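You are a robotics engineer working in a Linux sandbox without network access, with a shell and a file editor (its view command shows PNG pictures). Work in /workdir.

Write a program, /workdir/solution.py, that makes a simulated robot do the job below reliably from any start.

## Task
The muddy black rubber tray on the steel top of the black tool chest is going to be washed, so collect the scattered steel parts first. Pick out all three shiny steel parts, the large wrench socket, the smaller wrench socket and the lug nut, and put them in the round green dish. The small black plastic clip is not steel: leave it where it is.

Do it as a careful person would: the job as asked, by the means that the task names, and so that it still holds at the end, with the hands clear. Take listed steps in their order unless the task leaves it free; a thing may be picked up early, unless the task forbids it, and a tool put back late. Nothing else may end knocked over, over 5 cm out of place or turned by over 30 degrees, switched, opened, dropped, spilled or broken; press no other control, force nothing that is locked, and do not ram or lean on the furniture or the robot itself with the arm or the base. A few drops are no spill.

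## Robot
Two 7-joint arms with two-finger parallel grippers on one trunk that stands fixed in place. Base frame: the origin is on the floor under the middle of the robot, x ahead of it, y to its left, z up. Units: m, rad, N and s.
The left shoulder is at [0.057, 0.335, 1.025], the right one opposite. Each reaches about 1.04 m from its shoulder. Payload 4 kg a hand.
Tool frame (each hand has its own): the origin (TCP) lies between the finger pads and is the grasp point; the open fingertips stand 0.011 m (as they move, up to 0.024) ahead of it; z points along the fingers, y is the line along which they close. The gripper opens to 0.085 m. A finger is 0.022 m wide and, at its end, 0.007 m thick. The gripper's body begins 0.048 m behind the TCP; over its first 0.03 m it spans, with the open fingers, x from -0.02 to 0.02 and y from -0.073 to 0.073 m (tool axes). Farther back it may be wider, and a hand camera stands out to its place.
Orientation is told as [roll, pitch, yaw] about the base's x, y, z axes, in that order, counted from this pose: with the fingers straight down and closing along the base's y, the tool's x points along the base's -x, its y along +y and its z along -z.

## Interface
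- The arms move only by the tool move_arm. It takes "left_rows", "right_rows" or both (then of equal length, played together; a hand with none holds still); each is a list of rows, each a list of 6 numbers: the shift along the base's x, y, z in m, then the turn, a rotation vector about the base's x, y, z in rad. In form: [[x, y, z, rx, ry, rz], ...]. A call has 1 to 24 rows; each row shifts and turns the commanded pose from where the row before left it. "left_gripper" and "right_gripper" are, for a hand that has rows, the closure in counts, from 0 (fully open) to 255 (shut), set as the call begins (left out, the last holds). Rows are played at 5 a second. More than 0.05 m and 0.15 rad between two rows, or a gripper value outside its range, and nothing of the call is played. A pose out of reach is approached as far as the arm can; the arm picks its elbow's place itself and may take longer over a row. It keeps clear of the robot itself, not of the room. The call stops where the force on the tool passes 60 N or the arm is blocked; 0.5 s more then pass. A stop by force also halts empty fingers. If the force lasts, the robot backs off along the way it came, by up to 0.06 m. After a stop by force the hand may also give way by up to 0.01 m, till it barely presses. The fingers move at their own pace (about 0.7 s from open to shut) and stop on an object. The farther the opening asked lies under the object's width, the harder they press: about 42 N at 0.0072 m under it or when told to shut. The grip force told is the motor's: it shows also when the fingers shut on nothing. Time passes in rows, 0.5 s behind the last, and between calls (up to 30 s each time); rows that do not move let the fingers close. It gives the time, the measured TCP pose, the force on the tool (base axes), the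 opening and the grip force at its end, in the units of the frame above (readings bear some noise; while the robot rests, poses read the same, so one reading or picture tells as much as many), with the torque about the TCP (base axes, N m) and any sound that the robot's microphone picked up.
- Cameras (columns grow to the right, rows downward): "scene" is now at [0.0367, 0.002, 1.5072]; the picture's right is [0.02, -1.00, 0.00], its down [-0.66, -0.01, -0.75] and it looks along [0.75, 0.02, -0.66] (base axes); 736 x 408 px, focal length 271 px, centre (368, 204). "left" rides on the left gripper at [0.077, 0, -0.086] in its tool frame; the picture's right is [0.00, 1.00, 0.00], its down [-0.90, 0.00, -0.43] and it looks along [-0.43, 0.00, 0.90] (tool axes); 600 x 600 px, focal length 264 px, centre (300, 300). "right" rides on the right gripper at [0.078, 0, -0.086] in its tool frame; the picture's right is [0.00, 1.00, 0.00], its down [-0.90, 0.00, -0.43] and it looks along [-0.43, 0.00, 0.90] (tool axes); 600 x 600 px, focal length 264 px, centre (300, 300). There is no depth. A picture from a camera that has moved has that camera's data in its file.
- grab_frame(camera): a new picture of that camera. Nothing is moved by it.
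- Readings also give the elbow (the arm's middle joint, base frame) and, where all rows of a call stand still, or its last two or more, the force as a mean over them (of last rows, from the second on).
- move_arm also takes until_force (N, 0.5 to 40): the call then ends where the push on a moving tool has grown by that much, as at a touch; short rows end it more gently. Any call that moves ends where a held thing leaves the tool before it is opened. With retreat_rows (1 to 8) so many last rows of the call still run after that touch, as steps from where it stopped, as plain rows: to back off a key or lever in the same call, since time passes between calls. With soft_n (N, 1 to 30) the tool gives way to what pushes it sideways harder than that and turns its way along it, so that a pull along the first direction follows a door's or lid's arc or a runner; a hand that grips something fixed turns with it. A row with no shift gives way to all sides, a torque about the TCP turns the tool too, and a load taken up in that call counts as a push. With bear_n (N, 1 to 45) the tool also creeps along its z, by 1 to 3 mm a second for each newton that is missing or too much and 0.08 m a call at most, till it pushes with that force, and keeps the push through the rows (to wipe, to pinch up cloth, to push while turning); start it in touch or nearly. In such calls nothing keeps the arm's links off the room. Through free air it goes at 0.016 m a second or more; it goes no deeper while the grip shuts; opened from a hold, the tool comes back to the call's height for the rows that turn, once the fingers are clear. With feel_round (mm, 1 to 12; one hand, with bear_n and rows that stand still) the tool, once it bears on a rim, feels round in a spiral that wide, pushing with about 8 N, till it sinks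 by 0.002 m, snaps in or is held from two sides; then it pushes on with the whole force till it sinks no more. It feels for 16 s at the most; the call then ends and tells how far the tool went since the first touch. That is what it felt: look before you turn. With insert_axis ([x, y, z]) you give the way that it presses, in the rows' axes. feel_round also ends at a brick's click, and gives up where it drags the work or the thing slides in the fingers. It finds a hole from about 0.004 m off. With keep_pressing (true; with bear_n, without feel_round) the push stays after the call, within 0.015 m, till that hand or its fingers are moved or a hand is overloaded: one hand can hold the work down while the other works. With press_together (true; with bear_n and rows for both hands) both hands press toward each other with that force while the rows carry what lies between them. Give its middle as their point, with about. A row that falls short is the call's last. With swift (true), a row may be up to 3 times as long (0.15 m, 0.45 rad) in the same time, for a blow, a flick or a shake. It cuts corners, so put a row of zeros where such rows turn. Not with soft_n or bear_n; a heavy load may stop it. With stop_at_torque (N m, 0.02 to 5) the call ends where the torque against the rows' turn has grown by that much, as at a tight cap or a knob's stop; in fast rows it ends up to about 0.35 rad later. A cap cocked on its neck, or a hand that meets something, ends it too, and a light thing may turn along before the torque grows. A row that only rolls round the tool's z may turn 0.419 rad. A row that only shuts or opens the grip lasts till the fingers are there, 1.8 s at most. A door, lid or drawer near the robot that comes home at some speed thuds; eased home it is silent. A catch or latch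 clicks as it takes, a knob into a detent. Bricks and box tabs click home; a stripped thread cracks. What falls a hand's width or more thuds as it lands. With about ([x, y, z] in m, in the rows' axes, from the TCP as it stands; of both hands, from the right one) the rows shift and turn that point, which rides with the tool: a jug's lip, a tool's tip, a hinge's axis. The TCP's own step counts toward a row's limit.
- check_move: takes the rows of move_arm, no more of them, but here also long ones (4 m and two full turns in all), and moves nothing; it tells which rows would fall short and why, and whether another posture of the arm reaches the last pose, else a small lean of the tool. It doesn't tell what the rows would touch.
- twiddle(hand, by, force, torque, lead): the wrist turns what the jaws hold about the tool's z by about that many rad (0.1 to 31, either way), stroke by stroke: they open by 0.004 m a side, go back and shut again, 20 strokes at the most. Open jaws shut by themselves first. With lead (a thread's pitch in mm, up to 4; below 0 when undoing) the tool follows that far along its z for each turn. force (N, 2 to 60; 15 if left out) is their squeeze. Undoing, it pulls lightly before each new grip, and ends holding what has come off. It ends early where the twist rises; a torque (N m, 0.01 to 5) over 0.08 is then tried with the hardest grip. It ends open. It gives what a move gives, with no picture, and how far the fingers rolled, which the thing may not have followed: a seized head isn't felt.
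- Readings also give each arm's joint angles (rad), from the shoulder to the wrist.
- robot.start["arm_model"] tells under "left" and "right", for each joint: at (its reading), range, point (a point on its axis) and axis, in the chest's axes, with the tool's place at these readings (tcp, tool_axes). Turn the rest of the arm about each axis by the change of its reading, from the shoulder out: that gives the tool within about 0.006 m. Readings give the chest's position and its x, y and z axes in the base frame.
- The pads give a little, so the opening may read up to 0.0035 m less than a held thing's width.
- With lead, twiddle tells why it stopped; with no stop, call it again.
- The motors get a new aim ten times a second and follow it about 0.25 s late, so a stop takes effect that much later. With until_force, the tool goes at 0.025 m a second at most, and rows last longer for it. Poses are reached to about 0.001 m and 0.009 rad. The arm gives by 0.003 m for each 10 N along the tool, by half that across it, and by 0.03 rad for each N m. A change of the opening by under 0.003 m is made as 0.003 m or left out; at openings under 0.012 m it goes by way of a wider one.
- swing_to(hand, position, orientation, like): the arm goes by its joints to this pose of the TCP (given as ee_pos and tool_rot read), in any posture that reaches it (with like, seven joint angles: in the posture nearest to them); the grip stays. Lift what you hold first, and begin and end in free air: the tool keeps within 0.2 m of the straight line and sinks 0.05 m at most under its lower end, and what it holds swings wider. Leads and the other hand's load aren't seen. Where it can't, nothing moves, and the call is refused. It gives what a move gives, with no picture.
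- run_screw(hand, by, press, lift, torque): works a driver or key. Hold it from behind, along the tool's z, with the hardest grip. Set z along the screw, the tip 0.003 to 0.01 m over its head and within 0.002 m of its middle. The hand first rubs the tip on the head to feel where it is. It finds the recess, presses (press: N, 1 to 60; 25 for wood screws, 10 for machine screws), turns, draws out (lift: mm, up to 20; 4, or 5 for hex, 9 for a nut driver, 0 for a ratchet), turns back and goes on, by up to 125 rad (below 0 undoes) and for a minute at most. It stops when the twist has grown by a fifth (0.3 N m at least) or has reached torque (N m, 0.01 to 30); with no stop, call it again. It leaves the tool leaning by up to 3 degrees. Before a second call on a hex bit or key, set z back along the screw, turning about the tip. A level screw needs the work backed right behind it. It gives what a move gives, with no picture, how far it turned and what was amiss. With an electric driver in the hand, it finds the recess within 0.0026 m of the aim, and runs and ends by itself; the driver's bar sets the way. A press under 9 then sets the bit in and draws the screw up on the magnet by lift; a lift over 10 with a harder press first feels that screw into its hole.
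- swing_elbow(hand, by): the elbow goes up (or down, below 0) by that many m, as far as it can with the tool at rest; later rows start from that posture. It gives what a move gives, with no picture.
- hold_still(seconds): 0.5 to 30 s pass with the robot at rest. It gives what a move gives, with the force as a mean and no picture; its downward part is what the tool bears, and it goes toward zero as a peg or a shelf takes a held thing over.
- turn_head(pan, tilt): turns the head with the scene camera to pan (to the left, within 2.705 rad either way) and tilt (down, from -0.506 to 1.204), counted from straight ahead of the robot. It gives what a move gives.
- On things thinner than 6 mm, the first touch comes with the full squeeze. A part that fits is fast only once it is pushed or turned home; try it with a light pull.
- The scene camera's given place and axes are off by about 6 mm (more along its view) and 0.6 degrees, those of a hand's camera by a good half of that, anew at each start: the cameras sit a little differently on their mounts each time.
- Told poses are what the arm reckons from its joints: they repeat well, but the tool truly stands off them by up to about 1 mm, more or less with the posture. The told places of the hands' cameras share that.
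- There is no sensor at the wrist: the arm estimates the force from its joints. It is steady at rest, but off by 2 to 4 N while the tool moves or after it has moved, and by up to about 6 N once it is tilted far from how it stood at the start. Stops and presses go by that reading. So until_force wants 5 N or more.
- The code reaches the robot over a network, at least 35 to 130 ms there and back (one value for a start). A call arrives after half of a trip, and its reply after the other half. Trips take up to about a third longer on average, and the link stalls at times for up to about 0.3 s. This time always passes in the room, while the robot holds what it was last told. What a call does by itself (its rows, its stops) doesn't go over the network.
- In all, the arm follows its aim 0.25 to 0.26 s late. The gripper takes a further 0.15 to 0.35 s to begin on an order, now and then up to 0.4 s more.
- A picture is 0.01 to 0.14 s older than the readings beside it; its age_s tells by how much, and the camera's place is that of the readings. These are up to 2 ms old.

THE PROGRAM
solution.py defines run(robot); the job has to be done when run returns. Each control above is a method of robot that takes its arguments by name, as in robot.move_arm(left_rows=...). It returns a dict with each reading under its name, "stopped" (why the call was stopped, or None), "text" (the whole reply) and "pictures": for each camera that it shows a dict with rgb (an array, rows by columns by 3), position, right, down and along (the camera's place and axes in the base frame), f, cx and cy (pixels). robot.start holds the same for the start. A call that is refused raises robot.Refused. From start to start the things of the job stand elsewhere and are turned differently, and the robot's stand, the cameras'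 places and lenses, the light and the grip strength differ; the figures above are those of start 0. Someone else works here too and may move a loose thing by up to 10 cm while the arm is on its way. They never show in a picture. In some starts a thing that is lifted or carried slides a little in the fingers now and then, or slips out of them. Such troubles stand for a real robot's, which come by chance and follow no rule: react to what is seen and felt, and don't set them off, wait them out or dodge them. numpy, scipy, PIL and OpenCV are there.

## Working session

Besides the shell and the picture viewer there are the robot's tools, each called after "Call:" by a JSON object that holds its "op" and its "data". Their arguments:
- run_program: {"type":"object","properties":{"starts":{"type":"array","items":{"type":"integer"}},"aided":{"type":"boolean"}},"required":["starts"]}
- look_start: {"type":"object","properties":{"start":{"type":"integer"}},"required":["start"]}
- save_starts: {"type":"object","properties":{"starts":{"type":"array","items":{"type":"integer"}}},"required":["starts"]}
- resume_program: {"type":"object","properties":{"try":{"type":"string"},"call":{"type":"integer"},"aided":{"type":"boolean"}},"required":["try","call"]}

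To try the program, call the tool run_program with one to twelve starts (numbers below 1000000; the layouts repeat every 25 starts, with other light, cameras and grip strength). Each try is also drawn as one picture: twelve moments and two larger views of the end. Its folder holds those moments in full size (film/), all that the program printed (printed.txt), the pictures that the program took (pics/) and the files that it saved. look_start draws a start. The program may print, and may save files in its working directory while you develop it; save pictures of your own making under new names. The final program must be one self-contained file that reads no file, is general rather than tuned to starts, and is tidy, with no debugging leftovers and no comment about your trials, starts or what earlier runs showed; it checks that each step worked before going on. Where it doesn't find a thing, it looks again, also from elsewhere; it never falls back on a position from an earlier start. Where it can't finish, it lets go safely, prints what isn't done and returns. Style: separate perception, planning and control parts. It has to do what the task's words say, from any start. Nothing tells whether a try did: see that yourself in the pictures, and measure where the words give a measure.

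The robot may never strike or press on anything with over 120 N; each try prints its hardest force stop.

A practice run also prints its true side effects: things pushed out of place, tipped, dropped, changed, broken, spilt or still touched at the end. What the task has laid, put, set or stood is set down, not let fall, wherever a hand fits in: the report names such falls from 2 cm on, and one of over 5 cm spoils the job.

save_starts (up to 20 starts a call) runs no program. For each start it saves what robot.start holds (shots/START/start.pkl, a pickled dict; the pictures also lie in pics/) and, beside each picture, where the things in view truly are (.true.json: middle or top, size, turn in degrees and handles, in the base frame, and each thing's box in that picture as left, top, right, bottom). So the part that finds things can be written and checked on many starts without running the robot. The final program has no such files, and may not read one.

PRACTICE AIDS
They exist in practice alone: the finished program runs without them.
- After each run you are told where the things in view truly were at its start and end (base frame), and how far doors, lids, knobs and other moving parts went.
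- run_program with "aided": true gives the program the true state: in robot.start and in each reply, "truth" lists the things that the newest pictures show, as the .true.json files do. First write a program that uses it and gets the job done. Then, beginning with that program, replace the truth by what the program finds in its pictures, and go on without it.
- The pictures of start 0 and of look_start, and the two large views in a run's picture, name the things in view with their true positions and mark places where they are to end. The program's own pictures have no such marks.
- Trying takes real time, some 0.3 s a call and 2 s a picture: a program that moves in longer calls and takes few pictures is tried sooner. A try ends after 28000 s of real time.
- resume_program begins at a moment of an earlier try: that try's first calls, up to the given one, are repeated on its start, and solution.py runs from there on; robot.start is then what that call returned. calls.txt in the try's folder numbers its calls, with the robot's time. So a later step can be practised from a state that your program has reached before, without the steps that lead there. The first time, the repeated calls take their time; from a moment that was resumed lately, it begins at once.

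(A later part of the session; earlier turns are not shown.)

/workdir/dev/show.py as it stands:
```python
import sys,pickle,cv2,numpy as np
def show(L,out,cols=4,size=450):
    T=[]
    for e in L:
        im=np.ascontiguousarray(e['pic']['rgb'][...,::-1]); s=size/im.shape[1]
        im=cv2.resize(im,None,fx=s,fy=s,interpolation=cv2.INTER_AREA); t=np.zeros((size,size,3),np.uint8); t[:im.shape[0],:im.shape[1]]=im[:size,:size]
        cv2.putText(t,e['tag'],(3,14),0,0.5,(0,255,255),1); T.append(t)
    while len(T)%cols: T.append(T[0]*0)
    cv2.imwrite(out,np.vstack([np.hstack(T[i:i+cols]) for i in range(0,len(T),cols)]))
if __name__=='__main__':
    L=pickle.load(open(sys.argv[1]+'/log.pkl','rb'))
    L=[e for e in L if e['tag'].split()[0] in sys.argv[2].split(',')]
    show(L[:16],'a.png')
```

Call:
{"op": "run_program", "data": {"starts": [25,27,28,29,30,31,32,34,35,36], "aided": true}}

```text
start 25: the program ran to its end; ended at 134 s after 102 calls; force stops 0; side effects: socket was let fall 2 cm into its place; picture: runs/006_start25/film.png
truly, at the start (base frame, m): socket middle [0.685, 0.24, 1.043], turned -90.0 degrees; detergent dish middle [0.795, -0.273, 1.031], turned 137.0 degrees; socket middle [0.605, 0.01, 1.041], turned -90.0 degrees; lug nut middle [0.695, 0.12, 1.039], turned -90.0 degrees; chest key middle [0.57, -0.259, 1.02], turned -90.0 degrees; chest lock knob middle [0.479, -0.035, 0.947], turned to 0.0 degrees (shut 0.0, open 90.0); trim clip middle [0.585, 0.16, 1.032], turned -90.0 degrees
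truly, at the end (base frame, m): socket middle [0.628, 0.051, 1.043], turned -103.0 degrees; detergent dish middle [0.795, -0.273, 1.031], turned 137.0 degrees; socket middle [0.741, -0.141, 1.03], turned -57.0 degrees; lug nut middle [0.723, -0.053, 1.041], turned -58.0 degrees; chest key middle [0.57, -0.259, 1.02], turned -90.0 degrees
truly, parts that move: chest lock knob turns from 0 (shut) to 90 (open) degrees: 0 at the start, 0 to 0 on the way, 0 at the end; wide top chest drawer slides from 0 (shut) to 464 (open) mm: 0 at the start, 0 to 0 on the way, 0 at the end; tablet power key slides from 0 (shut) to 3 (open) mm: -0 at the start, -0 to -0 on the way, -0 at the end; tablet screen turns from 0 (shut) to 115 (open) degrees: 110.1 at the start, 110.1 to 110.1 on the way, 110.1 at the end; first left chest drawer slides from 0 (shut) to 464 (open) mm: 0 at the start, 0 to 0 on the way, 0 at the end
goto t 48.5 [0.7775, -0.16, 1.0958] [-0.59, 0.212, 3.126] F [-1.4, -2.7, -1.1] w 0.0267 43.2  ['right hand out of reach, approached as far as the arm can: row 6 (row 6: joint 4 at its end (1 is at the shoulder); short by 0.001 m and 0.105 rad)']
goto t 52.1 [0.7787, -0.1598, 1.0962] [-0.592, 0.217, 3.124] F [0.9, -3.3, -0.5] w 0.0551 0.2  ['right hand out of reach, approached as far as the arm can: row 2 (row 2: joint 4 at its end (1 is at the shoulder); short by 0.021 m and 0.0 rad)']
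small {'name': 'socket', 'centre': [0.741, -0.141, 1.03], 'size': [0.027, 0.027, 0.037], 'yaw': -57.0, 'tilt': 90, 'foot_top_z': [1.011, 1.049]}
lug nut {'name': 'lug nut', 'centre': [0.723, -0.053, 1.041], 'size': [0.022, 0.019, 0.032], 'yaw': -58.0, 'tilt': 52, 'foot_top_z': [1.019, 1.062]}
big {'name': 'socket', 'centre': [0.628, 0.051, 1.043], 'size': [0.037, 0.037, 0.04], 'yaw': -103.0, 'tilt': 0, 'foot_top_z': [1.023, 1.063]}

start 27: the program ran to its end; ended at 119 s after 102 calls; force stops 0; side effects: socket was let fall 3 cm into its place; lug nut was let fall 4 cm into its place; picture: runs/006_start27/film.png
truly, at the start (base frame, m): socket middle [0.665, 0.114, 1.043], turned -90.0 degrees; detergent dish middle [0.719, -0.34, 1.031], turned 2.0 degrees; socket middle [0.585, -0.116, 1.041], turned -90.0 degrees; lug nut middle [0.675, -0.006, 1.039], turned -90.0 degrees; chest lock knob middle [0.429, -0.085, 0.947], turned to 0.0 degrees (shut 0.0, open 90.0); chest key middle [0.52, -0.309, 1.02], turned -90.0 degrees; trim clip middle [0.565, 0.034, 1.032], turned -90.0 degrees; molded floor liner middle [0.625, -0.006, 1.03], turned -90.0 degrees
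truly, at the end (base frame, m): socket middle [0.732, -0.312, 1.04], turned -135.0 degrees; detergent dish middle [0.719, -0.345, 1.031], turned 2.0 degrees; socket middle [0.662, -0.124, 1.037], turned 8.0 degrees; lug nut middle [0.679, -0.226, 1.026], turned 171.0 degrees; chest key middle [0.52, -0.309, 1.02], turned -90.0 degrees; foam cannon head middle [0.6, 0.779, 0.966], turned -90.0 degrees
truly, parts that move: chest lock knob turns from 0 (shut) to 90 (open) degrees: 0 at the start, 0 to 0 on the way, 0 at the end; wide top chest drawer slides from 0 (shut) to 464 (open) mm: 0 at the start, 0 to 0 on the way, 0 at the end; tablet power key slides from 0 (shut) to 3 (open) mm: -0 at the start, -0 to -0 on the way, -0 at the end; tablet screen turns from 0 (shut) to 115 (open) degrees: 110.1 at the start, 110.1 to 110.1 on the way, 110.1 at the end; first left chest drawer slides from 0 (shut) to 464 (open) mm: 0 at the start, 0 to 0 on the way, 0 at the end; first right chest drawer slides from 0 (shut) to 464 (open) mm: 0 at the start, 0 to 0 on the way, 0 at the end
small {'name': 'socket', 'centre': [0.662, -0.125, 1.037], 'size': [0.027, 0.027, 0.037], 'yaw': 8.0, 'tilt': 90, 'foot_top_z': [1.018, 1.056]}
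lug nut {'name': 'lug nut', 'centre': [0.679, -0.226, 1.026], 'size': [0.022, 0.019, 0.032], 'yaw': 171.0, 'tilt': 90, 'foot_top_z': [1.011, 1.04]}
big {'name': 'socket', 'centre': [0.732, -0.312, 1.04], 'size': [0.037, 0.037, 0.04], 'yaw': -135.0, 'tilt': 0, 'foot_top_z': [1.02, 1.06]}

start 28: the program ran to its end; ended at 130 s after 100 calls; force stops 0; side effects: socket was let fall 3 cm into its place; picture: runs/006_start28/film.png
truly, at the start (base frame, m): socket middle [0.615, 0.303, 1.043], turned -90.0 degrees; detergent dish middle [0.563, -0.395, 1.031], turned 156.0 degrees; socket middle [0.535, 0.073, 1.041], turned -90.0 degrees; lug nut middle [0.625, 0.183, 1.039], turned -90.0 degrees; chest key middle [0.47, -0.259, 1.02], turned -90.0 degrees; chest lock knob middle [0.379, -0.035, 0.947], turned to 0.0 degrees (shut 0.0, open 90.0); trim clip middle [0.515, 0.223, 1.032], turned -90.0 degrees; molded floor liner middle [0.575, 0.183, 1.03], turned -90.0 degrees; foam cannon head middle [0.55, 0.829, 0.966], turned -90.0 degrees
truly, at the end (base frame, m): socket middle [0.588, 0.206, 1.041], turned 8.0 degrees; detergent dish middle [0.563, -0.395, 1.031], turned 156.0 degrees; socket middle [0.544, 0.082, 1.041], turned -97.0 degrees; lug nut middle [0.571, -0.395, 1.036], turned -130.0 degrees; chest key middle [0.47, -0.259, 1.02], turned -90.0 degrees; trim clip middle [0.515, 0.223, 1.032], turned -90.0 degrees; foam cannon head middle [0.55, 0.829, 0.966], turned -90.0 degrees
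truly, parts that move: chest lock knob turns from 0 (shut) to 90 (open) degrees: 0 at the start, 0 to 0 on the way, 0 at the end; wide top chest drawer slides from 0 (shut) to 464 (open) mm: 0 at the start, 0 to 0 on the way, 0 at the end; tablet power key slides from 0 (shut) to 3 (open) mm: -0 at the start, -0 to -0 on the way, -0 at the end; tablet screen turns from 0 (shut) to 115 (open) degrees: 110.1 at the start, 110.1 to 110.1 on the way, 110.1 at the end; first left chest drawer slides from 0 (shut) to 464 (open) mm: 0 at the start, 0 to 0 on the way, 0 at the end; first right chest drawer slides from 0 (shut) to 464 (open) mm: 0 at the start, 0 to 0 on the way, 0 at the end
small {'name': 'socket', 'centre': [0.544, 0.082, 1.041], 'size': [0.027, 0.027, 0.037], 'yaw': -97.0, 'tilt': 0, 'foot_top_z': [1.023, 1.06]}
lug nut {'name': 'lug nut', 'centre': [0.571, -0.395, 1.036], 'size': [0.022, 0.019, 0.032], 'yaw': -130.0, 'tilt': 0, 'foot_top_z': [1.02, 1.052]}
big {'name': 'socket', 'centre': [0.588, 0.206, 1.041], 'size': [0.037, 0.037, 0.04], 'yaw': 8.0, 'tilt': 90, 'foot_top_z': [1.02, 1.063]}

start 29: the program ran to its end; ended at 127 s after 105 calls; force stops 0; side effects: socket was let fall 4 cm into its place; socket was let fall 3 cm into its place; picture: runs/006_start29/film.png
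truly, at the start (base frame, m): socket middle [0.612, 0.19, 1.043], turned -90.0 degrees; detergent dish middle [0.777, -0.375, 1.031], turned 140.0 degrees; socket middle [0.532, -0.04, 1.041], turned -90.0 degrees; lug nut middle [0.622, 0.07, 1.039], turned -90.0 degrees; trim clip middle [0.512, 0.11, 1.032], turned -90.0 degrees; molded floor liner middle [0.572, 0.07, 1.03], turned -90.0 degrees; chest key middle [0.52, -0.309, 1.02], turned -90.0 degrees; chest lock knob middle [0.429, -0.085, 0.947], turned to 0.0 degrees (shut 0.0, open 90.0)
truly, at the end (base frame, m): socket middle [0.508, 0.147, 1.041], turned -9.0 degrees; detergent dish middle [0.777, -0.373, 1.031], turned 140.0 degrees; socket middle [0.74, -0.378, 1.034], turned 51.0 degrees; lug nut middle [0.569, 0.075, 1.033], turned -92.0 degrees; chest key middle [0.52, -0.309, 1.02], turned -90.0 degrees; foam cannon head middle [0.6, 0.779, 0.966], turned -90.0 degrees
truly, parts that move: chest lock knob turns from 0 (shut) to 90 (open) degrees: 0 at the start, 0 to 0 on the way, 0 at the end; wide top chest drawer slides from 0 (shut) to 464 (open) mm: 0 at the start, 0 to 0 on the way, 0 at the end; tablet power key slides from 0 (shut) to 3 (open) mm: -0 at the start, -0 to -0 on the way, -0 at the end; tablet screen turns from 0 (shut) to 115 (open) degrees: 110.1 at the start, 110.1 to 110.1 on the way, 110.1 at the end; first right chest drawer slides from 0 (shut) to 464 (open) mm: 0 at the start, 0 to 0 on the way, 0 at the end; first left chest drawer slides from 0 (shut) to 464 (open) mm: 0 at the start, 0 to 0 on the way, 0 at the end
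small {'name': 'socket', 'centre': [0.74, -0.378, 1.034], 'size': [0.027, 0.027, 0.037], 'yaw': 51.0, 'tilt': 90, 'foot_top_z': [1.015, 1.052]}
lug nut {'name': 'lug nut', 'centre': [0.569, 0.075, 1.033], 'size': [0.022, 0.019, 0.032], 'yaw': -92.0, 'tilt': 90, 'foot_top_z': [1.023, 1.042]}
goto t 86.4 [0.5112, 0.1764, 1.1041] [-0.002, 0.613, -2.299] F [-2.1, 0.7, -0.6] w 0.0 25.1 stopped in row 1 (right hand): the held thing left the tool; the comma []
big {'name': 'socket', 'centre': [0.508, 0.147, 1.041], 'size': [0.037, 0.037, 0.04], 'yaw': -9.0, 'tilt': 90, 'foot_top_z': [1.019, 1.064]}

start 30: the program ran to its end; ended at 126 s after 101 calls; force stops 0; side effects: socket was let fall 4 cm into its place; picture: runs/006_start30/film.png
truly, at the start (base frame, m): socket middle [0.674, 0.24, 1.043], turned -90.0 degrees; detergent dish middle [0.753, -0.201, 1.031], turned 127.0 degrees; socket middle [0.594, 0.01, 1.041], turned -90.0 degrees; lug nut middle [0.684, 0.12, 1.039], turned -90.0 degrees; chest key middle [0.47, -0.259, 1.02], turned -90.0 degrees; chest lock knob middle [0.379, -0.035, 0.947], turned to 0.0 degrees (shut 0.0, open 90.0); trim clip middle [0.574, 0.16, 1.032], turned -90.0 degrees; molded floor liner middle [0.634, 0.12, 1.03], turned -90.0 degrees; foam cannon head middle [0.55, 0.829, 0.966], turned -90.0 degrees
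truly, at the end (base frame, m): socket middle [0.629, -0.025, 1.043], turned -106.0 degrees; detergent dish middle [0.753, -0.2, 1.031], turned 127.0 degrees; socket middle [0.595, -0.15, 1.03], turned -53.0 degrees; lug nut middle [0.76, -0.223, 1.036], turned -91.0 degrees; chest key middle [0.47, -0.259, 1.02], turned -90.0 degrees; foam cannon head middle [0.55, 0.829, 0.966], turned -90.0 degrees
truly, parts that move: chest lock knob turns from 0 (shut) to 90 (open) degrees: 0 at the start, 0 to 0 on the way, 0 at the end; wide top chest drawer slides from 0 (shut) to 464 (open) mm: 0 at the start, 0 to 0 on the way, 0 at the end; tablet power key slides from 0 (shut) to 3 (open) mm: -0 at the start, -0 to -0 on the way, -0 at the end; tablet screen turns from 0 (shut) to 115 (open) degrees: 110.1 at the start, 110.1 to 110.1 on the way, 110.1 at the end; first left chest drawer slides from 0 (shut) to 464 (open) mm: 0 at the start, 0 to 0 on the way, 0 at the end
small {'name': 'socket', 'centre': [0.595, -0.15, 1.03], 'size': [0.027, 0.027, 0.037], 'yaw': -53.0, 'tilt': 90, 'foot_top_z': [1.011, 1.048]}
lug nut {'name': 'lug nut', 'centre': [0.76, -0.223, 1.036], 'size': [0.022, 0.019, 0.032], 'yaw': -91.0, 'tilt': 0, 'foot_top_z': [1.02, 1.052]}
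big {'name': 'socket', 'centre': [0.629, -0.025, 1.043], 'size': [0.037, 0.037, 0.04], 'yaw': -106.0, 'tilt': 0, 'foot_top_z': [1.023, 1.063]}

start 31: the program ran to its end; ended at 136 s after 105 calls; force stops 0; side effects: socket was let fall 2 cm into its place; lug nut was let fall 3 cm into its place; picture: runs/006_start31/film.png
truly, at the start (base frame, m): socket middle [0.665, 0.157, 1.043], turned -90.0 degrees; detergent dish middle [0.734, -0.332, 1.031], turned -43.0 degrees; socket middle [0.585, -0.073, 1.041], turned -90.0 degrees; lug nut middle [0.675, 0.037, 1.039], turned -90.0 degrees; chest lock knob middle [0.429, -0.085, 0.947], turned to 0.0 degrees (shut 0.0, open 90.0); chest key middle [0.52, -0.309, 1.02], turned -90.0 degrees; trim clip middle [0.565, 0.077, 1.032], turned -90.0 degrees; molded floor liner middle [0.625, 0.037, 1.03], turned -90.0 degrees
truly, at the end (base frame, m): socket middle [0.596, -0.082, 1.043], turned -120.0 degrees; detergent dish middle [0.733, -0.337, 1.031], turned -43.0 degrees; socket middle [0.717, -0.198, 1.034], turned -80.0 degrees; lug nut middle [0.595, -0.188, 1.026], turned -138.0 degrees; chest key middle [0.52, -0.309, 1.02], turned -90.0 degrees; foam cannon head middle [0.6, 0.779, 0.966], turned -90.0 degrees
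truly, parts that move: chest lock knob turns from 0 (shut) to 90 (open) degrees: 0 at the start, 0 to 0 on the way, 0 at the end; wide top chest drawer slides from 0 (shut) to 464 (open) mm: 0 at the start, 0 to 0 on the way, 0 at the end; tablet power key slides from 0 (shut) to 3 (open) mm: -0 at the start, -0 to -0 on the way, -0 at the end; tablet screen turns from 0 (shut) to 115 (open) degrees: 110.1 at the start, 110.1 to 110.1 on the way, 110.1 at the end; first left chest drawer slides from 0 (shut) to 464 (open) mm: 0 at the start, 0 to 0 on the way, 0 at the end
small {'name': 'socket', 'centre': [0.717, -0.198, 1.034], 'size': [0.027, 0.027, 0.037], 'yaw': -80.0, 'tilt': 0, 'foot_top_z': [1.016, 1.053]}
lug nut {'name': 'lug nut', 'centre': [0.595, -0.188, 1.026], 'size': [0.022, 0.019, 0.032], 'yaw': -138.0, 'tilt': 90, 'foot_top_z': [1.011, 1.04]}
big {'name': 'socket', 'centre': [0.596, -0.082, 1.043], 'size': [0.037, 0.037, 0.04], 'yaw': -120.0, 'tilt': 0, 'foot_top_z': [1.023, 1.063]}

start 32: the program ran to its end; ended at 138 s after 102 calls; force stops 0; side effects: lug nut was let fall 3 cm into its place; picture: runs/006_start32/film.png
truly, at the start (base frame, m): socket middle [0.665, 0.222, 1.043], turned -90.0 degrees; detergent dish middle [0.715, -0.369, 1.031], turned 179.0 degrees; socket middle [0.585, -0.008, 1.041], turned -90.0 degrees; lug nut middle [0.675, 0.102, 1.039], turned -90.0 degrees; chest lock knob middle [0.429, -0.085, 0.947], turned to 0.0 degrees (shut 0.0, open 90.0); chest key middle [0.52, -0.309, 1.02], turned -90.0 degrees; trim clip middle [0.565, 0.142, 1.032], turned -90.0 degrees; molded floor liner middle [0.625, 0.102, 1.03], turned -90.0 degrees
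truly, at the end (base frame, m): socket middle [0.578, -0.224, 1.036], turned -111.0 degrees; detergent dish middle [0.715, -0.369, 1.031], turned 179.0 degrees; socket middle [0.679, -0.194, 1.03], turned 55.0 degrees; lug nut middle [0.706, -0.333, 1.03], turned -135.0 degrees; chest key middle [0.52, -0.309, 1.02], turned -90.0 degrees; foam cannon head middle [0.6, 0.779, 0.966], turned -90.0 degrees
truly, parts that move: chest lock knob turns from 0 (shut) to 90 (open) degrees: 0 at the start, 0 to 0 on the way, 0 at the end; wide top chest drawer slides from 0 (shut) to 464 (open) mm: 0 at the start, 0 to 0 on the way, 0 at the end; tablet power key slides from 0 (shut) to 3 (open) mm: -0 at the start, -0 to -0 on the way, -0 at the end; tablet screen turns from 0 (shut) to 115 (open) degrees: 110.1 at the start, 110.1 to 110.1 on the way, 110.1 at the end; first left chest drawer slides from 0 (shut) to 464 (open) mm: 0 at the start, 0 to 0 on the way, 0 at the end; first right chest drawer slides from 0 (shut) to 464 (open) mm: 0 at the start, 0 to 0 on the way, 0 at the end
small {'name': 'socket', 'centre': [0.679, -0.194, 1.03], 'size': [0.027, 0.027, 0.037], 'yaw': 55.0, 'tilt': 90, 'foot_top_z': [1.012, 1.047]}
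lug nut {'name': 'lug nut', 'centre': [0.706, -0.333, 1.03], 'size': [0.022, 0.019, 0.032], 'yaw': -135.0, 'tilt': 90, 'foot_top_z': [1.02, 1.039]}
big {'name': 'socket', 'centre': [0.578, -0.224, 1.036], 'size': [0.037, 0.037, 0.04], 'yaw': -111.0, 'tilt': 0, 'foot_top_z': [1.016, 1.056]}

start 34: the program ran to its end; ended at 126 s after 101 calls; force stops 0; side effects: socket was let fall 3 cm into its place; picture: runs/006_start34/film.png
truly, at the start (base frame, m): socket middle [0.615, 0.152, 1.043], turned -90.0 degrees; detergent dish middle [0.619, -0.295, 1.031], turned -55.0 degrees; socket middle [0.535, -0.078, 1.041], turned -90.0 degrees; lug nut middle [0.625, 0.032, 1.039], turned -90.0 degrees; chest lock knob middle [0.379, -0.085, 0.947], turned to 0.0 degrees (shut 0.0, open 90.0); chest key middle [0.47, -0.309, 1.02], turned -90.0 degrees; trim clip middle [0.515, 0.072, 1.032], turned -90.0 degrees; molded floor liner middle [0.575, 0.032, 1.03], turned -90.0 degrees; foam cannon head middle [0.55, 0.779, 0.966], turned -90.0 degrees
truly, at the end (base frame, m): socket middle [0.741, -0.292, 1.036], turned -114.0 degrees; detergent dish middle [0.62, -0.297, 1.031], turned -55.0 degrees; socket middle [0.589, -0.138, 1.037], turned -55.0 degrees; lug nut middle [0.613, -0.211, 1.026], turned 24.0 degrees; chest key middle [0.47, -0.309, 1.02], turned -90.0 degrees; foam cannon head middle [0.55, 0.779, 0.966], turned -90.0 degrees
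truly, parts that move: chest lock knob turns from 0 (shut) to 90 (open) degrees: 0 at the start, 0 to 0 on the way, 0 at the end; wide top chest drawer slides from 0 (shut) to 464 (open) mm: 0 at the start, 0 to 0 on the way, 0 at the end; tablet power key slides from 0 (shut) to 3 (open) mm: -0 at the start, -0 to -0 on the way, -0 at the end; tablet screen turns from 0 (shut) to 115 (open) degrees: 110.1 at the start, 110.1 to 110.1 on the way, 110.1 at the end; first left chest drawer slides from 0 (shut) to 464 (open) mm: 0 at the start, 0 to 0 on the way, 0 at the end
small {'name': 'socket', 'centre': [0.589, -0.138, 1.037], 'size': [0.027, 0.027, 0.037], 'yaw': -55.0, 'tilt': 90, 'foot_top_z': [1.018, 1.055]}
lug nut {'name': 'lug nut', 'centre': [0.613, -0.211, 1.026], 'size': [0.022, 0.019, 0.032], 'yaw': 24.0, 'tilt': 90, 'foot_top_z': [1.016, 1.035]}
big {'name': 'socket', 'centre': [0.741, -0.292, 1.036], 'size': [0.037, 0.037, 0.04], 'yaw': -114.0, 'tilt': 0, 'foot_top_z': [1.016, 1.056]}

start 35: the program ran to its end; ended at 126 s after 105 calls; force stops 0; side effects: lug was dropped, not set down; lug nut was let fall 5 cm into its place; picture: runs/006_start35/film.png
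truly, at the start (base frame, m): socket middle [0.615, 0.19, 1.043], turned -90.0 degrees; detergent dish middle [0.645, -0.381, 1.031], turned 58.0 degrees; socket middle [0.535, -0.04, 1.041], turned -90.0 degrees; lug nut middle [0.625, 0.07, 1.039], turned -90.0 degrees; trim clip middle [0.515, 0.11, 1.032], turned -90.0 degrees; chest key middle [0.47, -0.259, 1.02], turned -90.0 degrees; molded floor liner middle [0.575, 0.07, 1.03], turned -90.0 degrees; chest lock knob middle [0.379, -0.035, 0.947], turned to 0.0 degrees (shut 0.0, open 90.0)
truly, at the end (base frame, m): socket middle [0.64, -0.03, 1.043], turned -82.0 degrees; detergent dish middle [0.645, -0.387, 1.031], turned 55.0 degrees; socket middle [0.772, -0.137, 1.03], turned -165.0 degrees; lug nut middle [0.607, -0.048, 1.033], turned -134.0 degrees; chest key middle [0.47, -0.259, 1.02], turned -90.0 degrees; foam cannon head middle [0.55, 0.829, 0.966], turned -90.0 degrees
truly, parts that move: chest lock knob turns from 0 (shut) to 90 (open) degrees: 0 at the start, 0 to 0 on the way, 0 at the end; wide top chest drawer slides from 0 (shut) to 464 (open) mm: 0 at the start, 0 to 0 on the way, 0 at the end; tablet power key slides from 0 (shut) to 3 (open) mm: -0 at the start, -0 to -0 on the way, -0 at the end; tablet screen turns from 0 (shut) to 115 (open) degrees: 110.1 at the start, 110.1 to 110.1 on the way, 110.1 at the end; first left chest drawer slides from 0 (shut) to 464 (open) mm: 0 at the start, 0 to 0 on the way, 0 at the end; first right chest drawer slides from 0 (shut) to 464 (open) mm: 0 at the start, 0 to 0 on the way, 0 at the end
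small {'name': 'socket', 'centre': [0.772, -0.137, 1.03], 'size': [0.027, 0.027, 0.037], 'yaw': -165.0, 'tilt': 90, 'foot_top_z': [1.012, 1.047]}
goto t 67.3 [0.5952, -0.1073, 1.102] [-0.003, 0.613, -2.768] F [2.0, 0.3, -0.3] w 0.0 32.8 stopped in row 7 (right hand): the held thing left the tool; the comma []
lug nut {'name': 'lug nut', 'centre': [0.607, -0.048, 1.033], 'size': [0.022, 0.019, 0.032], 'yaw': -134.0, 'tilt': 90, 'foot_top_z': [1.018, 1.047]}
big {'name': 'socket', 'centre': [0.64, -0.03, 1.043], 'size': [0.037, 0.037, 0.04], 'yaw': -82.0, 'tilt': 0, 'foot_top_z': [1.023, 1.063]}

start 36: the program ran to its end; ended at 127 s after 102 calls; force stops 0; side effects: socket was let fall 2 cm into its place; picture: runs/006_start36/film.png
truly, at the start (base frame, m): socket middle [0.665, 0.235, 1.043], turned -90.0 degrees; detergent dish middle [0.791, -0.175, 1.031], turned -172.0 degrees; socket middle [0.585, 0.005, 1.041], turned -90.0 degrees; lug nut middle [0.675, 0.115, 1.039], turned -90.0 degrees; chest lock knob middle [0.429, -0.085, 0.947], turned to 0.0 degrees (shut 0.0, open 90.0); chest key middle [0.52, -0.309, 1.02], turned -90.0 degrees; trim clip middle [0.565, 0.155, 1.032], turned -90.0 degrees; molded floor liner middle [0.625, 0.115, 1.03], turned -90.0 degrees
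truly, at the end (base frame, m): socket middle [0.648, 0.13, 1.043], turned -106.0 degrees; detergent dish middle [0.791, -0.176, 1.031], turned -172.0 degrees; socket middle [0.685, -0.112, 1.03], turned 130.0 degrees; lug nut middle [0.77, -0.142, 1.03], turned -140.0 degrees; chest key middle [0.52, -0.309, 1.02], turned -90.0 degrees; foam cannon head middle [0.6, 0.779, 0.966], turned -90.0 degrees
truly, parts that move: chest lock knob turns from 0 (shut) to 90 (open) degrees: 0 at the start, 0 to 0 on the way, 0 at the end; wide top chest drawer slides from 0 (shut) to 464 (open) mm: 0 at the start, 0 to 0 on the way, 0 at the end; tablet power key slides from 0 (shut) to 3 (open) mm: -0 at the start, -0 to -0 on the way, -0 at the end; tablet screen turns from 0 (shut) to 115 (open) degrees: 110.1 at the start, 110.1 to 110.1 on the way, 110.1 at the end; first left chest drawer slides from 0 (shut) to 464 (open) mm: 0 at the start, 0 to 0 on the way, 0 at the end
small {'name': 'socket', 'centre': [0.685, -0.112, 1.03], 'size': [0.027, 0.027, 0.037], 'yaw': 130.0, 'tilt': 90, 'foot_top_z': [1.014, 1.045]}
lug nut {'name': 'lug nut', 'centre': [0.77, -0.142, 1.03], 'size': [0.022, 0.019, 0.032], 'yaw': -140.0, 'tilt': 90, 'foot_top_z': [1.02, 1.039]}
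big {'name': 'socket', 'centre': [0.648, 0.13, 1.043], 'size': [0.037, 0.037, 0.04], 'yaw': -106.0, 'tilt': 0, 'foot_top_z': [1.023, 1.063]}
```

```bash
cd /workdir; cat > dev/crops.py <<'EOF'
import pickle,glob,cv2,numpy as np
T=[]
for d in sorted(glob.glob('runs/006_*')):
    for e in pickle.load(open(d+'/log.pkl','rb')):
        if not e['tag'].startswith('near'): continue
        n=e['tag'][5:]
        for t in e['truth']:
            k=t['name']
            if k=='socket': k='big' if min(t['size'])>0.033 else 'small'
            if k==n and t['tilt']>20:
                p=e['pic']; c=np.array([p['right'],p['down'],p['along']])@(np.array(t['centre'])-p['position']); u=300+p['f']*c[:2]/c[2]
                s=int(p['f']*0.09/c[2])
                im=cv2.resize(cv2.getRectSubPix(p['rgb'],(s,s),tuple(u)),(200,200),interpolation=cv2.INTER_CUBIC)[...,::-1].copy()
                cv2.putText(im,d[-2:]+n,(3,14),0,0.5,(0,255,255),1); T.append(im)
while len(T)%9: T.append(T[0]*0)
cv2.imwrite('a.png',np.vstack([np.hstack(T[i:i+9]) for i in range(0,len(T),9)]))
EOF
python dev/crops.py; python - <<'EOF'
import sys,pickle; sys.path.insert(0,'/workdir/dev')
from show import show
L=[]
for s in (25,28,35): L+=[e for e in pickle.load(open(f'/workdir/runs/006_start{s}/log.pkl','rb')) if e['tag'] in('survey','gap')]
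show(L,'/workdir/b.png',5,380)
EOF
```

```text
(no output)
```

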